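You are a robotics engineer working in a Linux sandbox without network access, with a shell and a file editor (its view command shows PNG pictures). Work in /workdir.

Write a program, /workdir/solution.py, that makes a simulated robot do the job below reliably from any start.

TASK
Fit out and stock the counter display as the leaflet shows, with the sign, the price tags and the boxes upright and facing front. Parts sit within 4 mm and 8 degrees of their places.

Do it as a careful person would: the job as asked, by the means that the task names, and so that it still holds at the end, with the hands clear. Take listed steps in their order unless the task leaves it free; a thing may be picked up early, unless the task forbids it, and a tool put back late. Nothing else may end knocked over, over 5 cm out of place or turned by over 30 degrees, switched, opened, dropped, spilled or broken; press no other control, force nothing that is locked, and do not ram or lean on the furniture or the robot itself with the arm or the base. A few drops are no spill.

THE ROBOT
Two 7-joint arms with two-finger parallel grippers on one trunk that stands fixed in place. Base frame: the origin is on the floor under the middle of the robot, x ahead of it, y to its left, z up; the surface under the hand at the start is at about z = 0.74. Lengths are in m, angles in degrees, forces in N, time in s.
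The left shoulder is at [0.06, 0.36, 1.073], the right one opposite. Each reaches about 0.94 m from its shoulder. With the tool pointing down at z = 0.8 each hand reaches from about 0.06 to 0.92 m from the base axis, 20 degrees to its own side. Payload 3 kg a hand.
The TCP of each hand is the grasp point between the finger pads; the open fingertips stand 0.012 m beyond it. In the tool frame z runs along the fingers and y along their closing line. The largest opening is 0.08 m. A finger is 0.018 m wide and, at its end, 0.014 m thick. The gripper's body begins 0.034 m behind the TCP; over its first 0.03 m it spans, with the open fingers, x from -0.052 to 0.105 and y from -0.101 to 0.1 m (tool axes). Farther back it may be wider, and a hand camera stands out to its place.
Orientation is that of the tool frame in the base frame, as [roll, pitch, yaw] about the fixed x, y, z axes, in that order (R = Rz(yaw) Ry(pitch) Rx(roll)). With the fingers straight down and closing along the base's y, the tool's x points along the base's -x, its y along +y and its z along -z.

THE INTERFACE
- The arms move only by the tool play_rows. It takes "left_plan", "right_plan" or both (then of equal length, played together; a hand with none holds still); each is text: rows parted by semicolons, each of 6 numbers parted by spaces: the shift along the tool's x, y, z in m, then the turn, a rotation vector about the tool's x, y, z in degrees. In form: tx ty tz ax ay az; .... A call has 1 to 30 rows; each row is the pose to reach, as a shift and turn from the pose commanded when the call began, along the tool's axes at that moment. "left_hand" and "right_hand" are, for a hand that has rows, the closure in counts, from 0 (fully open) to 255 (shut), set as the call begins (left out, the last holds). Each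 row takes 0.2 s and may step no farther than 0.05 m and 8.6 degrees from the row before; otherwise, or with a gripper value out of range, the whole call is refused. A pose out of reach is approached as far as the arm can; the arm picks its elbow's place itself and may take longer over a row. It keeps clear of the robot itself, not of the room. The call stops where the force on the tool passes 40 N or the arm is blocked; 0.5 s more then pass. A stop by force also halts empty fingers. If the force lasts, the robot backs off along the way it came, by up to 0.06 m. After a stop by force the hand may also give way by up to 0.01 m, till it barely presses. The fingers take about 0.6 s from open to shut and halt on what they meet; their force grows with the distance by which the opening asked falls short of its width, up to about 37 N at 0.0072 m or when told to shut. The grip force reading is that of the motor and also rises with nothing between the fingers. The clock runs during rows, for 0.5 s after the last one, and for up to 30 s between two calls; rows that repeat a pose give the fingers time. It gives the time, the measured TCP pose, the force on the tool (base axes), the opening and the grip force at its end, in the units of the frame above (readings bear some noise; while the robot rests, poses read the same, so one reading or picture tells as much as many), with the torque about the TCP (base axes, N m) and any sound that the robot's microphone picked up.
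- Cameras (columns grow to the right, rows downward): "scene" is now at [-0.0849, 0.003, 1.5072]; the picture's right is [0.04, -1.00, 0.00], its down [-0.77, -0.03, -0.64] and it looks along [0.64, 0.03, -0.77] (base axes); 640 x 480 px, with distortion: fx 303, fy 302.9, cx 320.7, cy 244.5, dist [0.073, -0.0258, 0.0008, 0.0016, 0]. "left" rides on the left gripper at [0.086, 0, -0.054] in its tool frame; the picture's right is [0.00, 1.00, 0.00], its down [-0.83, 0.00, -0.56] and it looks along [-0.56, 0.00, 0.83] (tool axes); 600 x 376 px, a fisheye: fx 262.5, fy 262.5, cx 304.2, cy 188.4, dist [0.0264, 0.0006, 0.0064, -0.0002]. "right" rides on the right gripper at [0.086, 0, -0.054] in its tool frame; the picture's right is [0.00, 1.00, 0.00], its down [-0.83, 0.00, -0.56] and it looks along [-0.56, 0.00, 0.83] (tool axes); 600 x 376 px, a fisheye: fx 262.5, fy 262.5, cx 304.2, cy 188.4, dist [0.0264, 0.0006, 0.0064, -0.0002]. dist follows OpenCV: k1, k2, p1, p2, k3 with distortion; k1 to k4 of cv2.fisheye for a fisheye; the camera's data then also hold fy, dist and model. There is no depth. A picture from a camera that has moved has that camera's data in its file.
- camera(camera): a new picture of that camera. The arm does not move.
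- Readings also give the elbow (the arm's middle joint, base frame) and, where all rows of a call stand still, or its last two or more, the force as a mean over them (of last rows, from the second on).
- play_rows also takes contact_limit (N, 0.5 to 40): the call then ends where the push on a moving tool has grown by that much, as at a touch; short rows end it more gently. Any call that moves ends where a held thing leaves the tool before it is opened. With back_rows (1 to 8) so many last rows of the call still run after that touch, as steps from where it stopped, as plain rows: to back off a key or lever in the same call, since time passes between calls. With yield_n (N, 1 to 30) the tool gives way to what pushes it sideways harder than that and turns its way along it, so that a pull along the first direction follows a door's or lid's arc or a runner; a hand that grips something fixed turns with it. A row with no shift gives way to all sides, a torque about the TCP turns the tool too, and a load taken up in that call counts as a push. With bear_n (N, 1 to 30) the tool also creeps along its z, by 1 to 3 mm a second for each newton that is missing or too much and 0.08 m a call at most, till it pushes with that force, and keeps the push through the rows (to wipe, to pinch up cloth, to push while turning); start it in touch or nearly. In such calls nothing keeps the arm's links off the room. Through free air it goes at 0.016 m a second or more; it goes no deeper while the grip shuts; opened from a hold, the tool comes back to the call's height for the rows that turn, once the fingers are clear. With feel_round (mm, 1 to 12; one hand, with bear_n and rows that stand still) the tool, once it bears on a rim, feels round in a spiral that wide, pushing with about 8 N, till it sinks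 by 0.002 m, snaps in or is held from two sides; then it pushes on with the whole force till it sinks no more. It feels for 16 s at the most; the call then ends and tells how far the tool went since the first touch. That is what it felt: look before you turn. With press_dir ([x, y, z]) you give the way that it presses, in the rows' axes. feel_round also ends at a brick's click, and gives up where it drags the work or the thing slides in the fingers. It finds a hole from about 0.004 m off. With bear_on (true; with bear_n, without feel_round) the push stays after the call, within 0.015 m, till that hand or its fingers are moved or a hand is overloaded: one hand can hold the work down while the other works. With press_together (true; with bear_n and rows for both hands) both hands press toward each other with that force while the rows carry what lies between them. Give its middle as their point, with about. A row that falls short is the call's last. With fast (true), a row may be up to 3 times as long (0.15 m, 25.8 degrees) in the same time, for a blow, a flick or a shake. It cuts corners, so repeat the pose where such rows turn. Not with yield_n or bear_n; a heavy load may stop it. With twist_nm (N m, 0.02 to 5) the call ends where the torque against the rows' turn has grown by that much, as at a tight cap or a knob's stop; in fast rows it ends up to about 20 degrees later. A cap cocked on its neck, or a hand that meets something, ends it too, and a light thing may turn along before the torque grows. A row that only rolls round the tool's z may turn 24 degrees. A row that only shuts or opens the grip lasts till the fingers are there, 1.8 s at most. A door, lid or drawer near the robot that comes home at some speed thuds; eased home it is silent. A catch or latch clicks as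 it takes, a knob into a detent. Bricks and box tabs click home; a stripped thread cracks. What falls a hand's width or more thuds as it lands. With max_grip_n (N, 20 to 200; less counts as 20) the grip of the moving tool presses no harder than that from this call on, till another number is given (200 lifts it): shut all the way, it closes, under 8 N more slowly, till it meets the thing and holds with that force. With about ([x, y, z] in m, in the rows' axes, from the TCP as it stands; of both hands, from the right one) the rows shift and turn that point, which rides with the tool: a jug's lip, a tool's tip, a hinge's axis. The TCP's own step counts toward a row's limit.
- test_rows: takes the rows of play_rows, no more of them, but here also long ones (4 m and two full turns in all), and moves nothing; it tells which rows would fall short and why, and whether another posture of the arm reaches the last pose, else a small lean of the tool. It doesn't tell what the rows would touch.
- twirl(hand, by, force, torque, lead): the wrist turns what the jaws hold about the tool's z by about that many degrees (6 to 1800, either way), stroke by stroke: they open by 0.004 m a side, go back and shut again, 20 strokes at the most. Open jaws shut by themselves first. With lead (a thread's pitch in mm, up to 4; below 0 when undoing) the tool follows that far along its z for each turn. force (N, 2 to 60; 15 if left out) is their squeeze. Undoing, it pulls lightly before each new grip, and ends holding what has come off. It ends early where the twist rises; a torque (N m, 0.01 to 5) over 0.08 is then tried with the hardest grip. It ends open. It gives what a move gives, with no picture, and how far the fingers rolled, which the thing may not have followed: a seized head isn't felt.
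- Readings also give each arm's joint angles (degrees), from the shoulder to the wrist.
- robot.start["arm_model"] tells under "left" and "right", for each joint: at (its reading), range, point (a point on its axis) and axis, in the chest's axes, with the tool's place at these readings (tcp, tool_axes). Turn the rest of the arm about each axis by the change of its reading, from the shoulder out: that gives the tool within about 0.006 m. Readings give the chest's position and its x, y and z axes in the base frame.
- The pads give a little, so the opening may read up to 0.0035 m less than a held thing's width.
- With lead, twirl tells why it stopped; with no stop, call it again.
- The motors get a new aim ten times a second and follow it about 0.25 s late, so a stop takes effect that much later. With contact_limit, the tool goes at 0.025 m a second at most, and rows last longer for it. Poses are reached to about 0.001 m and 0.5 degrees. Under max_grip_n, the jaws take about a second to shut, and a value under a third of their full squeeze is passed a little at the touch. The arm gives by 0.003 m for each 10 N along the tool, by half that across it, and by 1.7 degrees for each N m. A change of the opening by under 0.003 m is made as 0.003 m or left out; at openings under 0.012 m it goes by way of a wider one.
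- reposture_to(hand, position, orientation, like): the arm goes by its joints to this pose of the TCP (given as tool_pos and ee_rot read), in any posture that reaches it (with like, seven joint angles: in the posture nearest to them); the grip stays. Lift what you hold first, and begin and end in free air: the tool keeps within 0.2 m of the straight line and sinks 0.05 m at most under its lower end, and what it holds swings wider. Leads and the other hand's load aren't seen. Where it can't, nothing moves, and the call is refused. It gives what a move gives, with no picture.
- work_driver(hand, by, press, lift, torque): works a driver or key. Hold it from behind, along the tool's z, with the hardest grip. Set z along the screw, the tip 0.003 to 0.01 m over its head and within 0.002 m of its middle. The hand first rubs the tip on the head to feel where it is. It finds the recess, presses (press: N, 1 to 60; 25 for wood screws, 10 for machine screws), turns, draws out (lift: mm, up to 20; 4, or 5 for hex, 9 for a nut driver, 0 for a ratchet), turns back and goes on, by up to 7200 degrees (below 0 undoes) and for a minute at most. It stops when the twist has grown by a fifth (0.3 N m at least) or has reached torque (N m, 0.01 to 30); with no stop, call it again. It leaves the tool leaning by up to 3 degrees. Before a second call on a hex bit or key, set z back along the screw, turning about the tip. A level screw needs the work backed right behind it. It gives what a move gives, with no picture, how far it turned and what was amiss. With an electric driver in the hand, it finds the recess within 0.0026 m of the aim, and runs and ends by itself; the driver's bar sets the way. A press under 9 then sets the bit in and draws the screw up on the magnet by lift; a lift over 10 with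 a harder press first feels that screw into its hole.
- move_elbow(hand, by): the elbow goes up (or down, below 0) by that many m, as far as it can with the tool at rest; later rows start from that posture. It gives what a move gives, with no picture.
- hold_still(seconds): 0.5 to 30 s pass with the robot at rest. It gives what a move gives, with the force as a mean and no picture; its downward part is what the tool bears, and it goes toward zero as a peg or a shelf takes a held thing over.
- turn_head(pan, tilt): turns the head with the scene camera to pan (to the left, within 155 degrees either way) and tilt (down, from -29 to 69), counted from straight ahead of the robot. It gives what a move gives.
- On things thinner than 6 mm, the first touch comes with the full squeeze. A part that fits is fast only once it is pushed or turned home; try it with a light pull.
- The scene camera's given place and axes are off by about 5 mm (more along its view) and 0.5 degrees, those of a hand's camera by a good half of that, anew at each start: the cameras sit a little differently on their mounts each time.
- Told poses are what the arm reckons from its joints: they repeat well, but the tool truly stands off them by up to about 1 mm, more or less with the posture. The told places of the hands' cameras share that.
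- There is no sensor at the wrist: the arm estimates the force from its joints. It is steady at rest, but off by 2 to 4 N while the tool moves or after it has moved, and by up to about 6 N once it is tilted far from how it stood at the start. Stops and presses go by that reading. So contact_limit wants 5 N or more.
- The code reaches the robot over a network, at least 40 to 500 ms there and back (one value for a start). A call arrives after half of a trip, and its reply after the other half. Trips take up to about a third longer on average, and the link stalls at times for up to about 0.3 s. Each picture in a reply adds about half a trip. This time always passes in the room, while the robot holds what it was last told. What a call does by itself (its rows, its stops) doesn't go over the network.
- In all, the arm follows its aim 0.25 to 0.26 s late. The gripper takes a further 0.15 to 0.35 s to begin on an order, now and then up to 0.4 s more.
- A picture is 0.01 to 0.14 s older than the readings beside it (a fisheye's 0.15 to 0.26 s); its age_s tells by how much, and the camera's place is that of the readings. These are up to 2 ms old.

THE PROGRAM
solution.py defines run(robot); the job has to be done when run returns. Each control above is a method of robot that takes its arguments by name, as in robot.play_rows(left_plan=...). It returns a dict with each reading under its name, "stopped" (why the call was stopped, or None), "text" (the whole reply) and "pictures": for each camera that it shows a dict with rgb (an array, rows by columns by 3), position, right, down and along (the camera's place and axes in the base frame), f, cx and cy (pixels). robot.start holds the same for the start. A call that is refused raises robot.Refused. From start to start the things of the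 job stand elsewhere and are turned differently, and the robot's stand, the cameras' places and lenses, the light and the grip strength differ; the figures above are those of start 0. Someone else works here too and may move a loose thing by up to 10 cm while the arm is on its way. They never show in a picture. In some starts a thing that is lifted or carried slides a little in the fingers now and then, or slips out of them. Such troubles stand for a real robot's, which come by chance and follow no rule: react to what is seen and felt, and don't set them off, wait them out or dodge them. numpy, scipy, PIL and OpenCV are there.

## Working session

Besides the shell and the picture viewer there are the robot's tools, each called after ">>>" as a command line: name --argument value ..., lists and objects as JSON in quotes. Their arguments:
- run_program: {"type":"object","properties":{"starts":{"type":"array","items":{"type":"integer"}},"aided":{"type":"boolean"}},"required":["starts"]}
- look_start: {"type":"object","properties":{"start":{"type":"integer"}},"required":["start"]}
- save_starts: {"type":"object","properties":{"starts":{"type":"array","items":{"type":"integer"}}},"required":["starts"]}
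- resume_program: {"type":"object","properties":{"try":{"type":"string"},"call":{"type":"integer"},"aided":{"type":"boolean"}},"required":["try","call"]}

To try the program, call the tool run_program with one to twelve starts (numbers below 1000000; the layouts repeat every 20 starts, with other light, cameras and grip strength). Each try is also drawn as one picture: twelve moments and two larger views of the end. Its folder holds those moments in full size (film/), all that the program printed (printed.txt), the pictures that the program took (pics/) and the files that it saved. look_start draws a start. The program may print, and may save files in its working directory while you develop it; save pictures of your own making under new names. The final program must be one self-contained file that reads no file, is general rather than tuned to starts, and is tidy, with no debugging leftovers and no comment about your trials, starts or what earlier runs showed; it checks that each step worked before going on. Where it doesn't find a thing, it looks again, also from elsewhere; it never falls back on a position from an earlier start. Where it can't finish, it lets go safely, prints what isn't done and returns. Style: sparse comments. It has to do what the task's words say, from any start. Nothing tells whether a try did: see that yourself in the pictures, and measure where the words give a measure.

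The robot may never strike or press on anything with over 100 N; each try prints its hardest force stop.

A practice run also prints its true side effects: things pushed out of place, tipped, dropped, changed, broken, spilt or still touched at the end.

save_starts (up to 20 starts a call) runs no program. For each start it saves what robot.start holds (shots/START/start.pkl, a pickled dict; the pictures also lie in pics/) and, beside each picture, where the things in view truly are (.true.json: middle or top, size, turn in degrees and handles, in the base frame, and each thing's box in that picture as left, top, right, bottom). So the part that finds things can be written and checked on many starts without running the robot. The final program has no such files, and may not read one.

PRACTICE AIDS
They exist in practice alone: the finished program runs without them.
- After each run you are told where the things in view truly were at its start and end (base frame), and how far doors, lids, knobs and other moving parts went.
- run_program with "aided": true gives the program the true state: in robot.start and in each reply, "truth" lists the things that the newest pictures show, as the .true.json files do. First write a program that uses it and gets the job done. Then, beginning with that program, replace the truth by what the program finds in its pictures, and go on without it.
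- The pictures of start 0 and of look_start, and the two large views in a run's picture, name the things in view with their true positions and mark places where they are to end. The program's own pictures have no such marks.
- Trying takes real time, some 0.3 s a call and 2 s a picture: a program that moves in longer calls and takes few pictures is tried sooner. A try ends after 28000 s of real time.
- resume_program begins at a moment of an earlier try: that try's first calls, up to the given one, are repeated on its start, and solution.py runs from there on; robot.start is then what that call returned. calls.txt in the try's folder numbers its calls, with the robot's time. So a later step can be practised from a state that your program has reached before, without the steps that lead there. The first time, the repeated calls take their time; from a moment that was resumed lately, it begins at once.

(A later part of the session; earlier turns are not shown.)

```bash
cd /workdir && cat src/p3_plan.py src/p4_body.py
```

```text
# ---------------------------------------------------------------- reach and clearance

RULED_OUT = 40


class Arm:
    """One arm's kinematics, with the elbow kept up."""

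    def __init__(self, start, hand):
        model = start['arm_model'][hand]
        chest = frame(start['chest position'], np.array(start['chest axes']).T)
        self.points = apply(chest, model['point'])
        self.axes = unit(np.array(model['axis']) @ chest[:3, :3].T)
        self.home = chest @ frame(model['tcp'], np.array(model['tool_axes']).T)
        self.zero = np.array(model['at']) * DEG
        self.low, self.high = (np.array(model['range']) + [6, -6]).T * DEG
        self.low[3] = 36 * DEG
        self.low[2] = self.high[2] = 0
        self.neighbour = apply(chest, start['arm_model'][other(hand)]['point'][0])
        self.squeeze = 30

    def forward(self, q):
        T, points, axes = np.tile(np.eye(4), (len(q), 1, 1)), [], []
        for point, axis, angle in zip(self.points, self.axes, (q - self.zero).T):
            points.append(T[:, :3, :3] @ point + T[:, :3, 3])
            axes.append(T[:, :3, :3] @ axis)
            R = Rotation.from_rotvec(np.outer(angle, axis)).as_matrix()
            T = T @ frames(point - R @ point, R)
        return T @ self.home, np.stack(points, 1), np.stack(axes, 1)

    def bearings(self, T):
        """The direction from the shoulder to the wrist, and the tool's twist from it."""
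        wrist = T[:, :3, 3] - 0.207 * T[:, :3, 2] - self.points[0]
        bearing, M = np.arctan2(wrist[:, 1], wrist[:, 0]), T @ DOWN
        return bearing, np.arctan2(M[:, 1, 0] - M[:, 0, 1], M[:, 0, 0] + M[:, 1, 1]) - bearing

    def solve(self, T):
        """Joint angles that come nearest to each pose, and by how much they miss it."""
        (bearing, twist), (_, twist0) = self.bearings(T), self.bearings(self.home[None])
        q = np.tile(np.array([0, 25, 0, 100, 0, 55, 0]) * DEG, (len(T), 1))
        q[:, 0] = self.axes[0, 2] * bearing
        middle = (self.low[6] + self.high[6]) / 2
        q[:, 6] = (self.zero[6] + self.axes[6, 2] * (twist - twist0) - middle + np.pi) % (2 * np.pi) - np.pi + middle
        q = q.clip(self.low, self.high)
        for _ in range(16):
            at, points, axes = self.forward(q)
            swing = Rotation.from_matrix(T[:, :3, :3] @ at[:, :3, :3].transpose(0, 2, 1)).as_rotvec()
            error = np.c_[T[:, :3, 3] - at[:, :3, 3], swing]
            J = np.concatenate([np.cross(axes, at[:, None, :3, 3] - points), axes], 2)
            free = np.ones(q.shape)
            for _ in range(2):
                K = J * free[..., None]
                step = np.linalg.solve(K @ K.transpose(0, 2, 1) + 3e-4 * np.eye(7), K @ error[..., None])[..., 0]
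                free[((q <= self.low) & (step <= 0)) | ((q >= self.high) & (step >= 0))] = 0
            q = (q + step / np.maximum(abs(step).max(1, keepdims=True) / 0.35, 1)).clip(self.low, self.high)
        return q, norm(error * [1, 1, 1, 0.2, 0.2, 0.2], axis=1)

    def strain(self, T):
        """A cost for postures near the end of the arm's reach, the end of a joint's travel or the other arm."""
        q, miss = self.solve(T)
        room = np.minimum(q - self.low, self.high - q)[:, [1, 4, 5, 6]].min(1) / DEG
        cost = 3 * ramp(q[:, 3] / DEG, 65, 36) ** 2 + 3 * ramp(room, 20, 0) ** 2 + 3 * ramp(abs(q[:, 4]) / DEG, 40, 130)
        apart = np.min([norm((T[:, :3, 3] - back * T[:, :3, 2] - self.neighbour)[:, :2], axis=1) for back in (0, 0.2)], 0)
        cost += 3 * ramp(apart, 0.35, 0.27) + RULED_OUT * (apart < 0.27)
        cost += 7 * ramp(q[:, 3] / DEG, 45, 36) + ramp(q[:, 3] / DEG, 150, 168)
        return cost + (miss > 0.7 * MM) * (RULED_OUT + 300 * miss)


FAN = np.array([[0, np.cos(a), np.sin(a)] for a in np.arange(9, 180, 9) * DEG])


def clearance(poses, solids, obstacles):
    """For each pose, a lower bound of the gap between unrotated solids carried at it and the obstacles."""
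    centres, halves = np.array([s.pose[:3, 3] for s in solids]), np.array([s.half for s in solids])
    size = (norm(centres, axis=1) + norm(halves, axis=1)).max()
    gap = np.full(len(poses), 0.1)
    for obstacle in obstacles:
        T = inv(obstacle.pose) @ poses
        R = T[:, :3, :3]
        apart = abs(centres @ R.transpose(0, 2, 1) + T[:, None, :3, 3]) - halves @ abs(R).transpose(0, 2, 1)
        near = (apart - obstacle.half).max(2).min(1) < gap
        near &= norm(np.maximum(abs(T[:, :3, 3]) - obstacle.half, 0), axis=1) < size + gap
        if not near.any():
            continue
        T, R = T[near], R[near]
        own = R.transpose(0, 2, 1)
        fixed = np.r_[np.eye(3), FAN] if obstacle.round else np.eye(3)
        crossed = unit(np.cross(own[:, :, None], np.eye(3)).reshape(-1, 9, 3))
        n = np.concatenate([np.broadcast_to(fixed, (len(T), *fixed.shape)), own, crossed], 1)
        if obstacle.round:
            width = abs(n[..., 0]) * obstacle.half[0] + norm(n[..., 1:], axis=2) * obstacle.half[1]
        else:
            width = abs(n) @ obstacle.half
        width = width + (norm(n, axis=2) < 0.5)
        m = n @ R
        apart = abs(m @ centres.T + n @ T[:, :3, 3:]) - abs(m) @ halves.T - width[..., None]
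        gap[near] = np.minimum(gap[near], apart.max(1).min(1))
    return gap


def raised(T, height):
    return shift(z=height) @ T


# ---------------------------------------------------------------- choosing grasps

# pick and grip: the tool's pose in the thing's frame, taking and setting down; wide and slack: the
# openings for that; release: where the thing is let go, just over its seat if the fingers lack room.
Grasp = namedtuple('Grasp', 'cost hand side thing pick grip release wide slack')


# How far from its middle a roll may be held without swinging down, in mm for each newton of squeeze.
LEVERS = {SILVER: 2.75, GREEN: 3.5, RED: 3.7}


def grip_poses(along, height, side, lean, roll):
    spin = turns('x', roll)
    centres = (spin[:, :, 2] * height[:, None] + np.outer(along, [1, 0, 0])) * MM
    return frames(centres, spin @ turns('y', lean)) @ turn('z', side) @ DOWN


def grasp_bounds(thing, bold):
    """Limits in mm and degrees of: along, height, lean, roll, roll at the pick, drop, miss to the side."""
    kind = thing.kind
    a, _, c = np.array(kind.half) / MM
    if kind.form == 'roll':
        roll, drop, miss = (55, 24, 19) if bold else (45, 11, 9)
        return np.array([[13 - a, a - 13], [3, 6], [-45, 45], [-roll, roll], [-35, 35], [0, drop], [-miss, miss]])
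    height, drop = ([c - 22, c - 8], 0) if kind.form == 'plate' else ([c - 20, c - 3], 22)
    skew = 12 * (kind == BOX and abs(tilt(thing.pose)) > 25)  # the closing jaws square it up
    return np.array([[11 - a, a - 11], height, [-60, 60], [0, 0], [-skew, skew], [0, drop], [0, 0]])


def lift_height(kind):
    """How far a thing must rise to be clear of its holder or cradle."""
    return (42 if kind == SIGN else 27) * MM


def tightness(gap, enough, least):
    """A cost that grows as a gap falls under enough mm, and rules it out under least."""
    gap = gap / MM
    return 4 * np.maximum((enough - gap) / (enough - least), 0) ** 1.5 + RULED_OUT * (gap < least)


def best_opening(tools, openings, obstacles, enough):
    """Of the openings, widest first, the one that leaves the fingers most room, with its cost."""
    costs = np.array([tightness(clearance(tools, fingers(w), obstacles), enough, -1) + 0.3 * k
                      for k, w in enumerate(openings)])
    return costs.min(0), openings[costs.argmin(0)]


def place_costs(arm, kind, goal, side, X, obstacles):
    along, height, lean, roll, _, drop, miss = X.T
    a, width, c = kind.half[0], 2 * kind.half[1], kind.half[2]
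    grips = grip_poses(along, height, side, lean, roll)
    release = np.tile(goal, (len(X), 1, 1))
    release[:, :3, 3] += (np.outer(drop, [0, 0, 1]) + np.outer(miss, goal[:3, 1])) * MM
    tools, bare = release @ grips, grip_poses(along, height, side, lean, 0 * roll)
    end = inv(bare @ CAMERA) @ [a if side else -a, 0, c, 1]
    cost = 2 * (along * MM / a) ** 2 + (lean / 30) ** 2 + abs(lean) / 30 + (roll / 40) ** 2 + abs(roll) / 80
    cost += drop / 30 + 0.1 * abs(height - (4.5 if kind.form == 'roll' else c / MM - 22))
    if kind.form == 'roll':
        cost += drop / 11 + abs(miss) / 8 + 2 * ramp(drop, 11, 24) + 2 * ramp(abs(miss), 9, 19) + RULED_OUT * (abs(miss) > drop)
        cost += 20 * np.maximum(abs(along) / arm.squeeze - LEVERS[kind], 0)
    # On letting go the jaws swing wide for a moment. A roll that they nudge rolls back, a box stays off its place.
    cost += (12 if kind == BOX else 1) * ramp(clearance(tools, fingers(width + 14 * MM), obstacles), 2 * MM, -3 * MM)
    cost += 2.5 * ramp(np.arctan2(-end[:, 1], end[:, 2]) / DEG, 20, 36)
    cost += tightness(clearance(bare, PALM + WRIST, [Thing(kind, np.eye(4)).solid]), 12, 6)
    cost += tightness(clearance(tools, PALM + WRIST, obstacles), 14, 2.5)
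    slacks = width + np.array([14, 9] if kind.form == 'plate' else [10, 6, 2.5]) * MM
    tight, slack = best_opening(tools, slacks, obstacles, 3)
    above = raised(tools, lift_height(kind) + 8 * MM)
    cost += tight + tightness(clearance(above, hand_solids(width), obstacles), 3, 0)
    return cost + np.maximum(arm.strain(tools), arm.strain(above)), grips, release, slack


def pick_costs(arm, thing, side, flip, X, obstacles):
    kind = thing.kind
    picks = turn('z', flip) @ grip_poses(X[:, 0], X[:, 1], side, X[:, 2], X[:, 4])
    tools = thing.pose @ picks
    wides = 2 * kind.half[1] + np.array([26, 16] if kind.form == 'plate' else [26, 16, 10, 6, 3]) * MM
    cost, wide = best_opening(tools, wides, obstacles, 6)
    cost += tightness(clearance(tools, PALM + WRIST, obstacles), 14, 2.5) + abs(X[:, 4]) / 30
    cost += 2 * norm(tools[:, :2, 3] - arm.points[0, :2], axis=1)
    return cost + np.maximum(arm.strain(tools), arm.strain(raised(tools, lift_height(kind) + 8 * MM))), picks, wide


def search_grasps(arms, things, goal, obstacles, failed, bold):
    """Yields a grasp for each promising hand and side, improved by random search."""
    kind, effort = things[0].kind, 3 if bold else 1
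    low, high = grasp_bounds(things[0], bold).T
    around = obstacles(things[0] if len(things) == 1 else None)
    seeds = []
    for (hand, arm), side in product(arms.items(), (0, 180)):
        near = [t for t in things if norm(t.pose[:3, 3] - arm.points[0]) < 1.05]
        if not near:
            continue
        X = RANDOM.uniform(low, high, (effort * (1200 if kind.form == 'roll' else 300), len(low)))
        X[:, 2:] *= RANDOM.choice([0, 1], X[:, 2:].shape, p=[0.35, 0.65])
        X[:, 5] = np.maximum(X[:, 5], abs(X[:, 6]))
        cost, options = place_costs(arm, kind, goal, side, X, around)[0], []
        order = np.argsort(cost)[:40 * effort]
        for thing, flip in product(near, flips(kind)):
            total = cost[order] + pick_costs(arm, thing, side, flip, X[order], obstacles(thing))[0]
            options.append((total.min(), hand, side, thing, flip, X[order[np.argsort(total)[:4 * effort]]]))
        seeds.append(min(options, key=lambda s: s[0]))
    least = min([seed[0] for seed in seeds], default=0)
    for first, hand, side, thing, flip, X in seeds:
        if least < 5 and first > 1.5 * least + 2 + 3 * len(failed):
            continue
        for size in np.geomspace(0.12, 0.015, 3 + 2 * effort):
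            mutants = np.repeat(X, 30, 0)
            mutants += RANDOM.normal(size=mutants.shape) * (RANDOM.random(mutants.shape) < 0.5) * size * (high - low)
            X = np.r_[X, mutants.clip(low, high)]
            cost, grips, release, slack = place_costs(arms[hand], kind, goal, side, X, around)
            more, picks, wide = pick_costs(arms[hand], thing, side, flip, X, obstacles(thing))
            order = np.argsort(cost + more)
            X, k = X[order[:4 * effort]], order[0]
        cost = cost[k] + more[k] + 3 * failed.count((hand, side))
        yield Grasp(cost, hand, side, thing, picks[k], grips[k], release[k], wide[k], slack[k])


def end_grasps(arms, thing, goal, obstacles, failed):
    """Yields grasps that take a toppled tag by its two ends, at a slant from which it can be stood at goal."""
    height, slant, back = RANDOM.uniform((-10, -70, -4), (26, 70, 20), (3000, 3)).T
    edge = grid([0], [0], np.linspace(-1, 1, 59) * thing.kind.half[2] / MM)
    for (hand, arm), side in product(arms.items(), (90, -90)):
        grips = frames(np.outer(height, [0, 0, MM]), turns('x', slant)) @ turn('z', side) @ DOWN
        grips[:, :3, 3] -= grips[:, :3, 2] * back[:, None] * MM
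        on_pad = (abs((edge - grips[:, None, :3, 3]) @ grips[:, :3, :3] - [0, 0, 3.5 * MM])[..., ::2] < 8.5 * MM).all(2).sum(1)
        cost = 8 * ramp(on_pad, 15, 0) + RULED_OUT * (on_pad < 3) + abs(height - 16) / 10 + (slant / 40) ** 2
        for pose in (thing.pose, goal):
            tools = pose @ grips
            cost += tightness(clearance(tools, fingers(OPEN), obstacles), 4, 1)
            cost += tightness(clearance(tools, PALM + WRIST, obstacles + [Thing(thing.kind, pose).solid]), 10, 2.5)
        best = np.argsort(cost)[:200]
        cost = cost[best] + arm.strain(thing.pose @ grips[best]) + arm.strain(goal @ grips[best])
        grip = grips[best[cost.argmin()]]
        yield Grasp(cost.min() + 3 * failed.count((hand, side)), hand, side, thing, grip, grip, goal, OPEN, OPEN)


def choose_grasp(arms, things, goal, obstacles, failed=()):
    """The best way to take one of the things to goal, or None. obstacles(thing) lists all but that thing."""
    found = []
    if things[0].toppled and things[0].kind in TAGS.values():
        found += end_grasps(arms, things[0], goal, obstacles(things[0]), failed)
    else:
        for bold in (False, True):
            if not any(grasp.cost < 7 for grasp in found):
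                found += search_grasps(arms, things, goal, obstacles, failed, bold)
    return min((grasp for grasp in found if grasp.cost < RULED_OUT), key=lambda grasp: grasp.cost, default=None)


def choose_touch(arms, spots, opening, obstacles):
    """A hand and its pose with the fingertips at one of the spots, which are (cost, frame); None if neither gets there."""
    choices = list(product(spots, range(-24, 25, 8), (90, -90)))
    tools = np.array([T @ turn('x', roll) @ shift(z=12 * MM) @ turn('z', side) @ DOWN for (_, T), roll, side in choices])
    cost = np.array([cost + 0.1 * abs(roll) for (cost, _), roll, _ in choices])
    cost += tightness(clearance(tools, PALM + WRIST, obstacles), 14, 4)
    cost += tightness(clearance(tools, fingers(opening), obstacles), 4, 1)
    costs = {hand: cost + arm.strain(tools) for hand, arm in arms.items()}
    hand = min(costs, key=lambda hand: costs[hand].min())
    return (hand, tools[costs[hand].argmin()]) if costs[hand].min() < RULED_OUT else None


# ---------------------------------------------------------------- moving and looking

class Setback(Exception):
    """A step went wrong; another attempt may still succeed."""


def twist(T):
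    """The tool's turn about the vertical, in degrees from DOWN."""
    M = T @ DOWN
    return np.arctan2(M[1, 0] - M[0, 1], M[0, 0] + M[1, 1]) / DEG


def paced(path, stride, swing=7 * DEG):
    """Poses along a path, a stride or a swing apart at most, easing in and out."""
    steps = [offset(A, B) for A, B in zip(path, path[1:])]
    effort = np.cumsum([0] + [max(norm(d[:3]) / stride, norm(d[3:]) / swing) + 1e-9 for d in steps])
    if effort[-1] > 3 and stride > 0.01:
        shares = np.r_[0.3, 0.7, np.ones(int(np.ceil(effort[-1])) - 2), 0.7, 0.3]
    else:
        shares = np.ones(int(np.ceil(effort[-1])))
    marks = np.interp(np.cumsum(shares) / shares.sum() * effort[-1], effort, np.arange(len(path)))
    return [path[k] @ nudge(steps[k] * (m - k)) for m, k in zip(marks, np.minimum(marks.astype(int), len(steps) - 1))]


class Body:
    """The robot's controls in terms of poses."""

    def __init__(self, robot):
        self.robot, self.reading = robot, robot.start
        self.arms = {hand: Arm(robot.start, hand) for hand in HANDS}
        self.mounts = {hand: np.eye(4) for hand in HANDS}
        self.biases = {hand: np.zeros(3) for hand in HANDS}
        self.whites = {}
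        self.lenses = {hand: View(robot.start['pictures'][hand], hand=hand, opening=OPEN) for hand in HANDS}

    def call(self, control, **arguments):
        try:
            self.reading = {**self.reading, **getattr(self.robot, control)(**arguments)}
        except self.robot.Refused as refusal:
            raise Setback(f'{control} was refused ({refusal})')
        return self.reading

    def tool(self, hand):
        """The tool's pose, in agreement with the told place of its camera."""
        R = Rotation.from_euler('xyz', self.reading[hand + '_ee_rot'], degrees=True).as_matrix()
        return frame(self.reading[hand + '_tool_pos'] + self.biases[hand], R)

    def opening(self, hand):
        return self.reading[hand + '_opening']

    def look(self, camera):
        picture = self.call('camera', camera=camera)['pictures'][camera]
        if camera == 'scene':
            return View(picture)
        view = View(picture, self.mounts[camera], self.whites.get(camera), camera, self.opening(camera))
        self.biases[camera] += 0.4 * (view.tool - self.tool(camera))[:3, 3].clip(-1.5 * MM, 1.5 * MM)
        return view

    def play(self, hand, poses, opening=None, rest=2, **options):
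        """Goes through the poses and rests; tells why the move was stopped, or None."""
        poses = list(poses) + [poses[-1]] * rest
        if opening is not None:
            options[hand + '_hand'] = int(round(255 * np.clip(1 - opening / OPEN, 0, 1)))
        for chunk in np.array_split(poses, int(np.ceil(len(poses) / 22))):
            rows = [offset(self.tool(hand), T) / [1, 1, 1, DEG, DEG, DEG] for T in chunk]
            options[hand + '_plan'] = '; '.join(' '.join(f'{x:.5f}' for x in row) for row in rows)
            if self.call('play_rows', **options)['stopped']:
                return self.reading['stopped']
            if differ(self.tool(hand), chunk[-1], 15, 5):
                return f'the {hand} arm fell short'
        return None

    def follow(self, hand, path, stride):
        stopped = self.play(hand, paced(path, stride))
        if stopped:
            raise Setback(stopped)

    def line(self, hand, *poses, stride=0.01):
        self.follow(hand, [self.tool(hand), *poses], stride)

    def settle(self, hand, pose):
        for _ in range(3):
            if not differ(self.tool(hand), pose, 0.35, 0.2):
                break
            self.line(hand, pose)

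    def feel(self, hand, pose, limit, stride=2.5 * MM):
        """Creeps toward pose until a touch; tells how far short it stopped."""
        self.play(hand, paced([self.tool(hand), pose], stride), rest=1, contact_limit=limit)
        return norm(self.tool(hand)[:3, 3] - pose[:3, 3])

    def grip(self, hand, opening):
        self.play(hand, [self.tool(hand)], opening, rest=5)

    def reaches(self, hand, pose):
        return self.arms[hand].strain(pose[None])[0] < RULED_OUT

    def route(self, hand, goal, obstacles, load):
        """A path to goal by way of the joints, no higher than the obstacles ask."""
        arm, start, best = self.arms[hand], self.tool(hand), None
        for height in (0, 0.9, 0.95, 1.0, 1.05, 1.1, 1.15, 1.2):
            ups = [raised(T, max(height - T[2, 3], 0)) for T in (start, goal)]
            stops = arm.solve(np.array([start, blend(start, ups[0], 0.5), *ups, blend(goal, ups[1], 0.5), goal]))[0]
            q = np.concatenate([np.linspace(a, b, int(abs(b - a).max() / (2 * DEG)) + 2) for a, b in zip(stops, stops[1:])])
            path = arm.forward(q)[0]
            gap = clearance(path, hand_solids(self.opening(hand)), obstacles)
            if load:
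                gap = np.minimum(gap, clearance(path @ load.pose, [load._replace(pose=np.eye(4))], obstacles))
            gone = np.cumsum(np.r_[0, norm(np.diff(path[:, :3, 3], axis=0), axis=1)])
            wanted = np.minimum(np.minimum(gap[0] + 0.15 * gone, gap[-1] + 0.15 * (gone[-1] - gone)), 0.025)
            lack = (wanted - gap).max()
            if best is None or lack < best[0] - 1 * MM:
                best = lack, [start, *path[1:-1], goal], gap.min() - min(gap[0], gap[-1], 0)
            if lack < 2 * MM:
                break
        if best[2] < -1 * MM:
            raise Setback('there is no free way')
        return best[1]

    def travel(self, hand, goal, obstacles, load=None):
        """Moves through free air, holding load (a solid in the tool's frame) if there is one."""
        self.follow(hand, self.route(hand, goal, obstacles, load), 0.042)

    def untwist(self, hand):
        """Brings a drifted elbow back up; call it in free air."""
        if abs(self.reading[hand + '_joint angles'][2]) > 25:
            like = self.arms[hand].solve(self.tool(hand)[None])[0][0] / DEG
            with suppress(Setback):
                self.call('reposture_to', hand=hand, position=list(self.reading[hand + '_tool_pos']),
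                          orientation=list(self.reading[hand + '_ee_rot']), like=like.tolist())
                self.call('hold_still', seconds=1)  # the arm still sways, and pictures lag behind

    def vantages(self, hand, centre, points, distance, yaw, asides, obstacles, shun):
        """Tool poses from which the camera sees the points, preferably not from the eye shun, as (cost, pose)."""
        poses, costs = [], []
        for dyaw, lean, slant, aside, far in product([0, 180] + both([25, 50, 90, 135]), (0, 15, -15, -30),
                                                     (23, 35), asides, (1, 1.3)):
            T = turn('z', yaw + dyaw) @ turn('y', lean) @ DOWN
            ray = unit(np.array([-np.sin(slant * DEG), aside, np.cos(slant * DEG)]))
            poses.append(shift(*centre) @ T @ shift(*(-far * distance * ray - CAMERA[:3, 3])))
            costs.append(abs(dyaw) / 60 + abs(lean) / 20 + (slant - 23) / 20 + 3 * (far - 1) + 0.5 * asides.index(aside))
        poses = np.array(poses)
        costs = costs + self.arms[hand].strain(poses) + tightness(clearance(poses, hand_solids(OPEN), obstacles), 50, 20)
        if shun is not None:
            costs += 6 * ramp(norm((poses @ CAMERA)[:, :3, 3] - shun, axis=1), 0.12, 0.04)
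        lens, found = self.lenses[hand], []
        for k in np.argsort(costs)[:40]:
            if costs[k] < min([RULED_OUT] + [cost for cost, _ in found]):
                lens.pose = poses[k] @ CAMERA
                found.append((costs[k] + 10 * (1 - lens.shows(points, obstacles).mean()), poses[k]))
        return found
```

```bash
cd /workdir && cat src/p5_room.py
```

```text
# ---------------------------------------------------------------- what is where

PARK = {'left': shift(0.32, 0.62, 1.15) @ DOWN, 'right': shift(0.32, -0.62, 1.15) @ DOWN}
FURNITURE = [block(0, 2000, -1500, 1500, 700, 748), block(1040, 2000, -1500, 1500, 700, 2000)]
RASTER = grid((400, 680), (0, 250, -250, 500, -500), [TABLE / MM + 30])
GROUPS = ((RED,), (GREEN,), (SILVER,), (BOX,), (SIGN, DIVIDER, *TAGS.values()))


def rim_points(thing):
    a, b, c = np.array(thing.kind.half) / MM
    return apply(thing.pose, grid(np.linspace(-a, a, 5), both([b + 1]), [12 if thing.kind.form == 'roll' else c + 1]))


def overlap(a, b):
    return clearance(a.pose[None], [Solid(np.eye(4), np.array(a.kind.half) * [0.9, 0.6, 0.6])], [b.solid])[0] < 0


class Room:
    """What is known of the things on the table, and the ways to find out more."""

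    def __init__(self, body, kit):
        self.body, self.kit = body, kit
        self.display, self.fixtures, self.rack, self.things = None, list(FURNITURE), [], []
        self.dropped = {}
        self.steady = False  # whether the display has been doubted and found in its place

    def obstacles(self, but=None):
        display = [] if self.display is None else placed(self.display, DISPLAY)
        rack = self.rack if but and but.toppled else []
        return self.fixtures + display + rack + [t.solid for t in self.things if t is not but]

    def blockers(self, thing):
        return self.obstacles(thing) + (holder(thing) if thing.kind.form == 'plate' and not thing.toppled else [])

    def missing(self, kind):
        return self.kit.count(kind) - sum(t.kind == kind for t in self.things)

    def on_display(self, pose):
        return (abs(apply(inv(self.display), pose[:3, 3]))[:2] < BASE[0].half[:2]).all()

    def park(self, hand):
        if differ(self.body.tool(hand), PARK[hand], 20, 10):
            self.body.travel(hand, PARK[hand], self.obstacles())
            self.body.untwist(hand)

    def go(self, hand, pose):
        self.park(other(hand))
        self.body.travel(hand, pose, self.obstacles())

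    def overviews(self):
        """Pictures of the table from the head, with the hands out of the way."""
        for pan in (0, 25, -25):
            for hand in HANDS:
                self.park(hand)
            self.body.call('turn_head', pan=pan, tilt=50)
            yield self.body.look('scene')

    def look_at(self, centre, points, distance, hands=HANDS, yaw=0, asides=(0,), shun=None):
        body = self.body
        choices = [(cost + 2 * norm(centre - body.arms[hand].points[0]), hand, pose) for hand in hands
                   for cost, pose in body.vantages(hand, centre, points, distance, yaw, asides, self.obstacles(), shun)]
        if not choices:
            raise Setback('there is no place to look from')
        _, hand, pose = min(choices, key=lambda c: c[0])
        self.go(hand, pose)
        body.untwist(hand)
        if body.opening(hand) < OPEN - 4 * MM:
            body.grip(hand, OPEN)
        return body.look(hand)

    def look_closely(self, thing, hands, yaw, shun=None):
        """A picture of one thing from above and, unless it is a roll, a little from its front."""
        front = np.sign((turn('z', yaw) @ DOWN)[:3, 1] @ thing.pose[:3, 1]) or 1
        asides = {'plate': (0.4, -0.4), 'box': (0.5, -0.5), 'roll': (0, 0.3, -0.3)}[thing.kind.form]
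        top = raised(thing.pose, thing.kind.half[2] * 0.7)[:3, 3]
        distance = 0.155 + 0.7 * thing.kind.half[0]
        return self.look_at(top, rim_points(thing), distance, hands, yaw, [a * front for a in asides], shun)

    def survey(self):
        scene = next(self.overviews())
        for _, pose in spot_leaflet(scene)[:1]:
            self.fixtures += placed(pose, [LEAFLET._replace(half=LEAFLET.half + 0.015)])
        for kind in (SIGN, DIVIDER, BOX, SILVER, RED, GREEN):
            self.things += self.glimpse(scene, kind)[:self.missing(kind)]
        self.find_display(scene)
        for kinds in GROUPS:
            rough = [t for t in self.things if t.kind in kinds]
            if rough:
                centre = np.median([t.pose[:3, 3] for t in rough], 0) - np.array([0.03, 0, 0.02]) * (SIGN in kinds)
                points = np.concatenate([rim_points(t) for t in rough])
                view = self.look_at(centre, np.r_[[centre], points[norm(points - centre, axis=1) < 0.3]], 0.33)
                self.things = [t for t in self.things if t not in rough]
                for kind in kinds:
                    self.detect(view, kind, centre, 0.28)
        dev('survey', self)  #DEV
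        for kinds in GROUPS[::-1]:
            clues = [t.pose[:3, 3] for t in self.things if t.kind in kinds]
            for kind in kinds:
                while self.missing(kind) and self.search(kind, clues and [np.mean(clues, 0)]):
                    pass
        self.rack = [s for t in self.things if t.kind.form == 'plate' for s in holder(t)]

    def find_display(self, *scenes):
        """Measures the display, and with it the hand cameras; what stands on it moves along with it."""
        known = [] if self.display is None else [self.display]
        riders = [(t, inv(pose) @ t.pose) for pose in known for t in self.things if self.on_display(t.pose)]
        points = grid((-220, -110, 0, 110, 220), (-150, 0, 150), [120])

        def assume(pose):
            self.display = pose
            for thing, seat in riders:
                thing.pose = pose @ seat

        spotted = (pose for scene in chain(scenes, self.overviews()) for _, pose in spot_display(scene)[:2])
        for rough in chain(known, spotted):
            assume(rough)
            views = [self.look_at(apply(rough, (0, 0, 0.05)), apply(rough, points), 0.31, [hand], side * yaw)
                     for hand, side in zip(HANDS, (1, -1)) for yaw in (20, -45, -110)]
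            if not any(rough is pose for pose in known):
                for _, pose in spot_display(views[1], rough)[:1]:
                    assume(pose)
            fit, mounts = calibrate(views, self.display, [t.solid for t in self.things])
            dev('calibrated', self, fit)  #DEV
            self.steady = fit.support > 0.35 and any(not differ(pose, fit.pose, 3, 1) for pose in known)
            if fit.support > 0.5:
                assume(fit.pose)
                self.body.mounts = mounts
                self.body.whites = {h: np.median([v.white for v in views if v.hand == h], 0) for h in HANDS}
            if fit.support > 0.5 or self.steady:
                return
        raise Setback('the display was not found')

    def glimpse(self, scene, kind):
        """Rough places of things of this kind that aren't known yet."""
        found = [Thing(kind, pose) for _, pose in spot(scene, kind, (0.55, 0, footing(kind)), 0.8, 4 * MM)]
        return [t for t in found if not any(known.kind == kind and overlap(t, known) for known in self.things)]

    def detect(self, view, kind, centre, extent):
        """Adds the missing things of this kind that the picture shows; tells whether there were any."""
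        found, before = [], len(self.things)
        for score, pose in spot(view, kind, (*centre[:2], footing(kind)), extent, 2 * MM):
            thing = Thing(kind, pose)
            fit = fit_thing([view], thing, self.blockers(thing), spread(10, 10, 0.3, 0, 0, 5))
            in_sight = view.shows(rim_points(thing), self.obstacles()).mean() > 0.45
            if in_sight and fit.support > max(0.55, 0.22 / score) and fit.count > 15:
                away = fit.pose[0, 1 if kind.form == 'plate' else 0] > 0
                found.append((score * fit.support, Thing(kind, fit.pose @ turn('z', 0 if away else 180))))
        for _, thing in sorted(found, key=lambda f: -f[0]):
            if self.missing(kind) and not any(overlap(thing, known) for known in self.things):
                self.things.append(thing)
        return len(self.things) > before

    def scan(self, kind, centre, yaw):
        with suppress(Setback):
            view = self.look_at(centre, centre + grid((-100, 0, 100), (-100, 0, 100), [40]), 0.3, yaw=yaw)
            dev('note', self, 'scan', kind.name, str(centre.round(2)))  #DEV
            return self.detect(view, kind, centre, 0.28)
        return False

    def hunt(self, kind, origin):
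        """Looks from three sides for a plate that fell from origin, however it lies; tells whether it turned up."""
        ceiling = TABLE + (0.13 if self.on_display(origin) else 0.03)
        centre, first = np.r_[origin[:2, 3], (TABLE + ceiling) / 2], RANDOM.uniform(-20, 20)
        points = centre + grid((-60, 0, 60), (-60, 0, 60), [20])
        views = [self.look_at(centre, points, 0.24, yaw=first + yaw) for yaw in (0, 100, -100)]
        things = [Thing(kind, pose) for pose in spot_fallen(views, kind, origin, ceiling)]
        starts = shift(z=-8 * MM), shift(z=-18 * MM)
        fits = [refit(views, thing, self.blockers(thing), spread(5, 5, 5, 8, 5, 5), starts) for thing in things]
        fit = max(enumerate(fits), key=lambda f: f[1].support + 0.3 * f[1].ends - 0.01 * f[0])[1]
        thing = Thing(kind, fit.pose)
        dev('hunt', self, views[0], thing, fit)  #DEV
        if not thing.toppled and any(self.detect(view, kind, centre, 0.1) for view in views):
            return True
        if kind in TAGS.values() and thing.toppled:
            upside_down = any(faces_backward(view, thing, self.blockers(thing)) for view in views)
        else:
            upside_down = thing.pose[2, 2] < 0
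        thing.pose = thing.pose @ turn('x', 180 * upside_down)
        known = any(t.kind == kind and overlap(t, thing) for t in self.things)
        if fit.support > 0.7 and fit.ends > 0.55 and fit.count > 60 and not known:
            self.things.append(thing)
        return thing in self.things

    def search(self, kind, clues=()):
        """Looks from one place after another for a missing thing; tells whether it turned up."""
        with suppress(Setback):
            if kind in self.dropped and self.hunt(kind, self.dropped[kind]):
                return True
        glimpses = (t.pose[:3, 3] for scene in self.overviews() for t in self.glimpse(scene, kind)[:2])
        spots = chain(product(clues, (60, -60, 0)), ((centre, 0) for centre in chain(glimpses, RASTER)))
        return any(self.scan(kind, centre, yaw) for centre, yaw in spots)

    def recover(self, thing, last_seen):
        self.things.remove(thing)
        if thing.kind.form == 'plate':
            self.dropped[thing.kind] = last_seen
        self.search(thing.kind, [np.r_[last_seen[:2, 3], footing(thing.kind)]])

    def review(self, things):
        """Looks again at what lies loose round these things, as it may have been moved."""
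        near = [t for t in self.things if any(not differ(t.pose, thing.pose, 200, 180) for thing in things)]
        for thing in near:
            if thing in self.things and not thing.on_end and (thing in things or not self.on_display(thing.pose)):
                with suppress(Setback):
                    self.confirm(thing, HANDS, 0)

    def orient(self, box, views, yaw):
        """Finds out by its stripe which way a box lies, looking from other sides if need be."""
        ways, blockers = list(product((0, 90, -90, 180), (0, 180))), self.blockers(box)
        poses = [box.pose @ turn('z', flip) @ turn('x', roll) for roll, flip in ways]
        while True:
            scores = [sum(stripe_seen(view, pose, blockers) for view in views) for pose in poses]
            best = np.argmax(scores)
            if scores[best] > 0 or len(views) > 3:
                break
            views.append(self.look_at(box.pose[:3, 3], apply(poses[best], STRIPE), 0.23, HANDS, yaw, (0.5, -0.5), views[-1].eye))
        dev('note', self, 'ORIENT', str(ways[best]), fmt(scores, 0)) if best or len(views) > 2 else 0  #DEV
        box.overturned, flip = ways[best]
        box.pose = box.pose @ turn('z', flip)

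    def remeasure(self, thing, views):
        """Fits a thing that may have been pushed aside, or may rest on something with one end or one edge."""
        kind, blockers = thing.kind, self.blockers(thing)
        flat = Thing(kind, raised(level(thing.pose), kind.half[2] - abs(thing.pose[2, :3]) @ kind.half))
        skews = [shift(x * MM) for x in (-6, 6)] + [shift(y=y * MM) @ turn('z', a) for y in (-8, 8) for a in (-4, 0, 4)]
        fit = refit(views, thing if thing.toppled else flat, blockers, spread(6, 6, 0.5, 0, 0.3, 4), skews)
        if fit.support >= 0.8:
            return fit
        tips = [tipped(kind, end, degrees) for end in (-1, 1) for degrees in (4, 8, 13, 19)]
        if kind == BOX:
            tips += [shift(x * MM, y * MM, 7 * MM) @ turn('x', roll)
                     for x, y, roll in product((-8, 0, 8), (-7, 0, 7), (-27, -12, 12, 27, 45))]
        raked = refit(views, flat, blockers, spread(6, 6, 3, 6 if kind == BOX else 2 * (kind.form == 'plate'), 3, 4), tips)
        return raked if raked.support > fit.support + 0.12 and raked.pose[2, 3] > flat.pose[2, 3] - 1.5 * MM else fit

    def confirm(self, thing, hands, yaw):
        """Corrects a thing's pose by a close look, or by two where one leaves doubt; tells whether it is there."""
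        views, blockers = [self.look_closely(thing, hands, yaw)], self.blockers(thing)
        least = 0.42 if thing.kind.form == 'roll' else 0.55
        fit = fit_thing(views, thing, blockers, spread(4, 4, 0.5, 0, 0.5, 3))
        dev('measure', self, views[0], thing, fit)  #DEV
        if fit.support < least + 0.15 or fit.ends < 0.5 or differ(thing.pose, fit.pose, 2.8, 3):
            views.append(self.look_closely(thing, HANDS, yaw, views[0].eye))
            fit = self.remeasure(thing, views)
            dev('again', self, views[1], thing, fit)  #DEV
        singly = (fit_thing([view], Thing(thing.kind, fit.pose), blockers, spread(1, 1, 0.3, 0, 0, 0), (3, 2, 2)) for view in views)
        if not any(f.support > least and f.ends > 0.45 for f in chain([fit], singly)):
            self.recover(thing, thing.pose)
            return False
        thing.pose = fit.pose
        if thing.kind == BOX:
            self.orient(thing, views, yaw)
        elif 180 not in flips(thing.kind) and any(faces_backward(view, thing, blockers) for view in views):
            dev('note', self, 'BACKWARD')  #DEV
            thing.pose = thing.pose @ turn('x' if thing.toppled else 'z', 180)
        return True
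```

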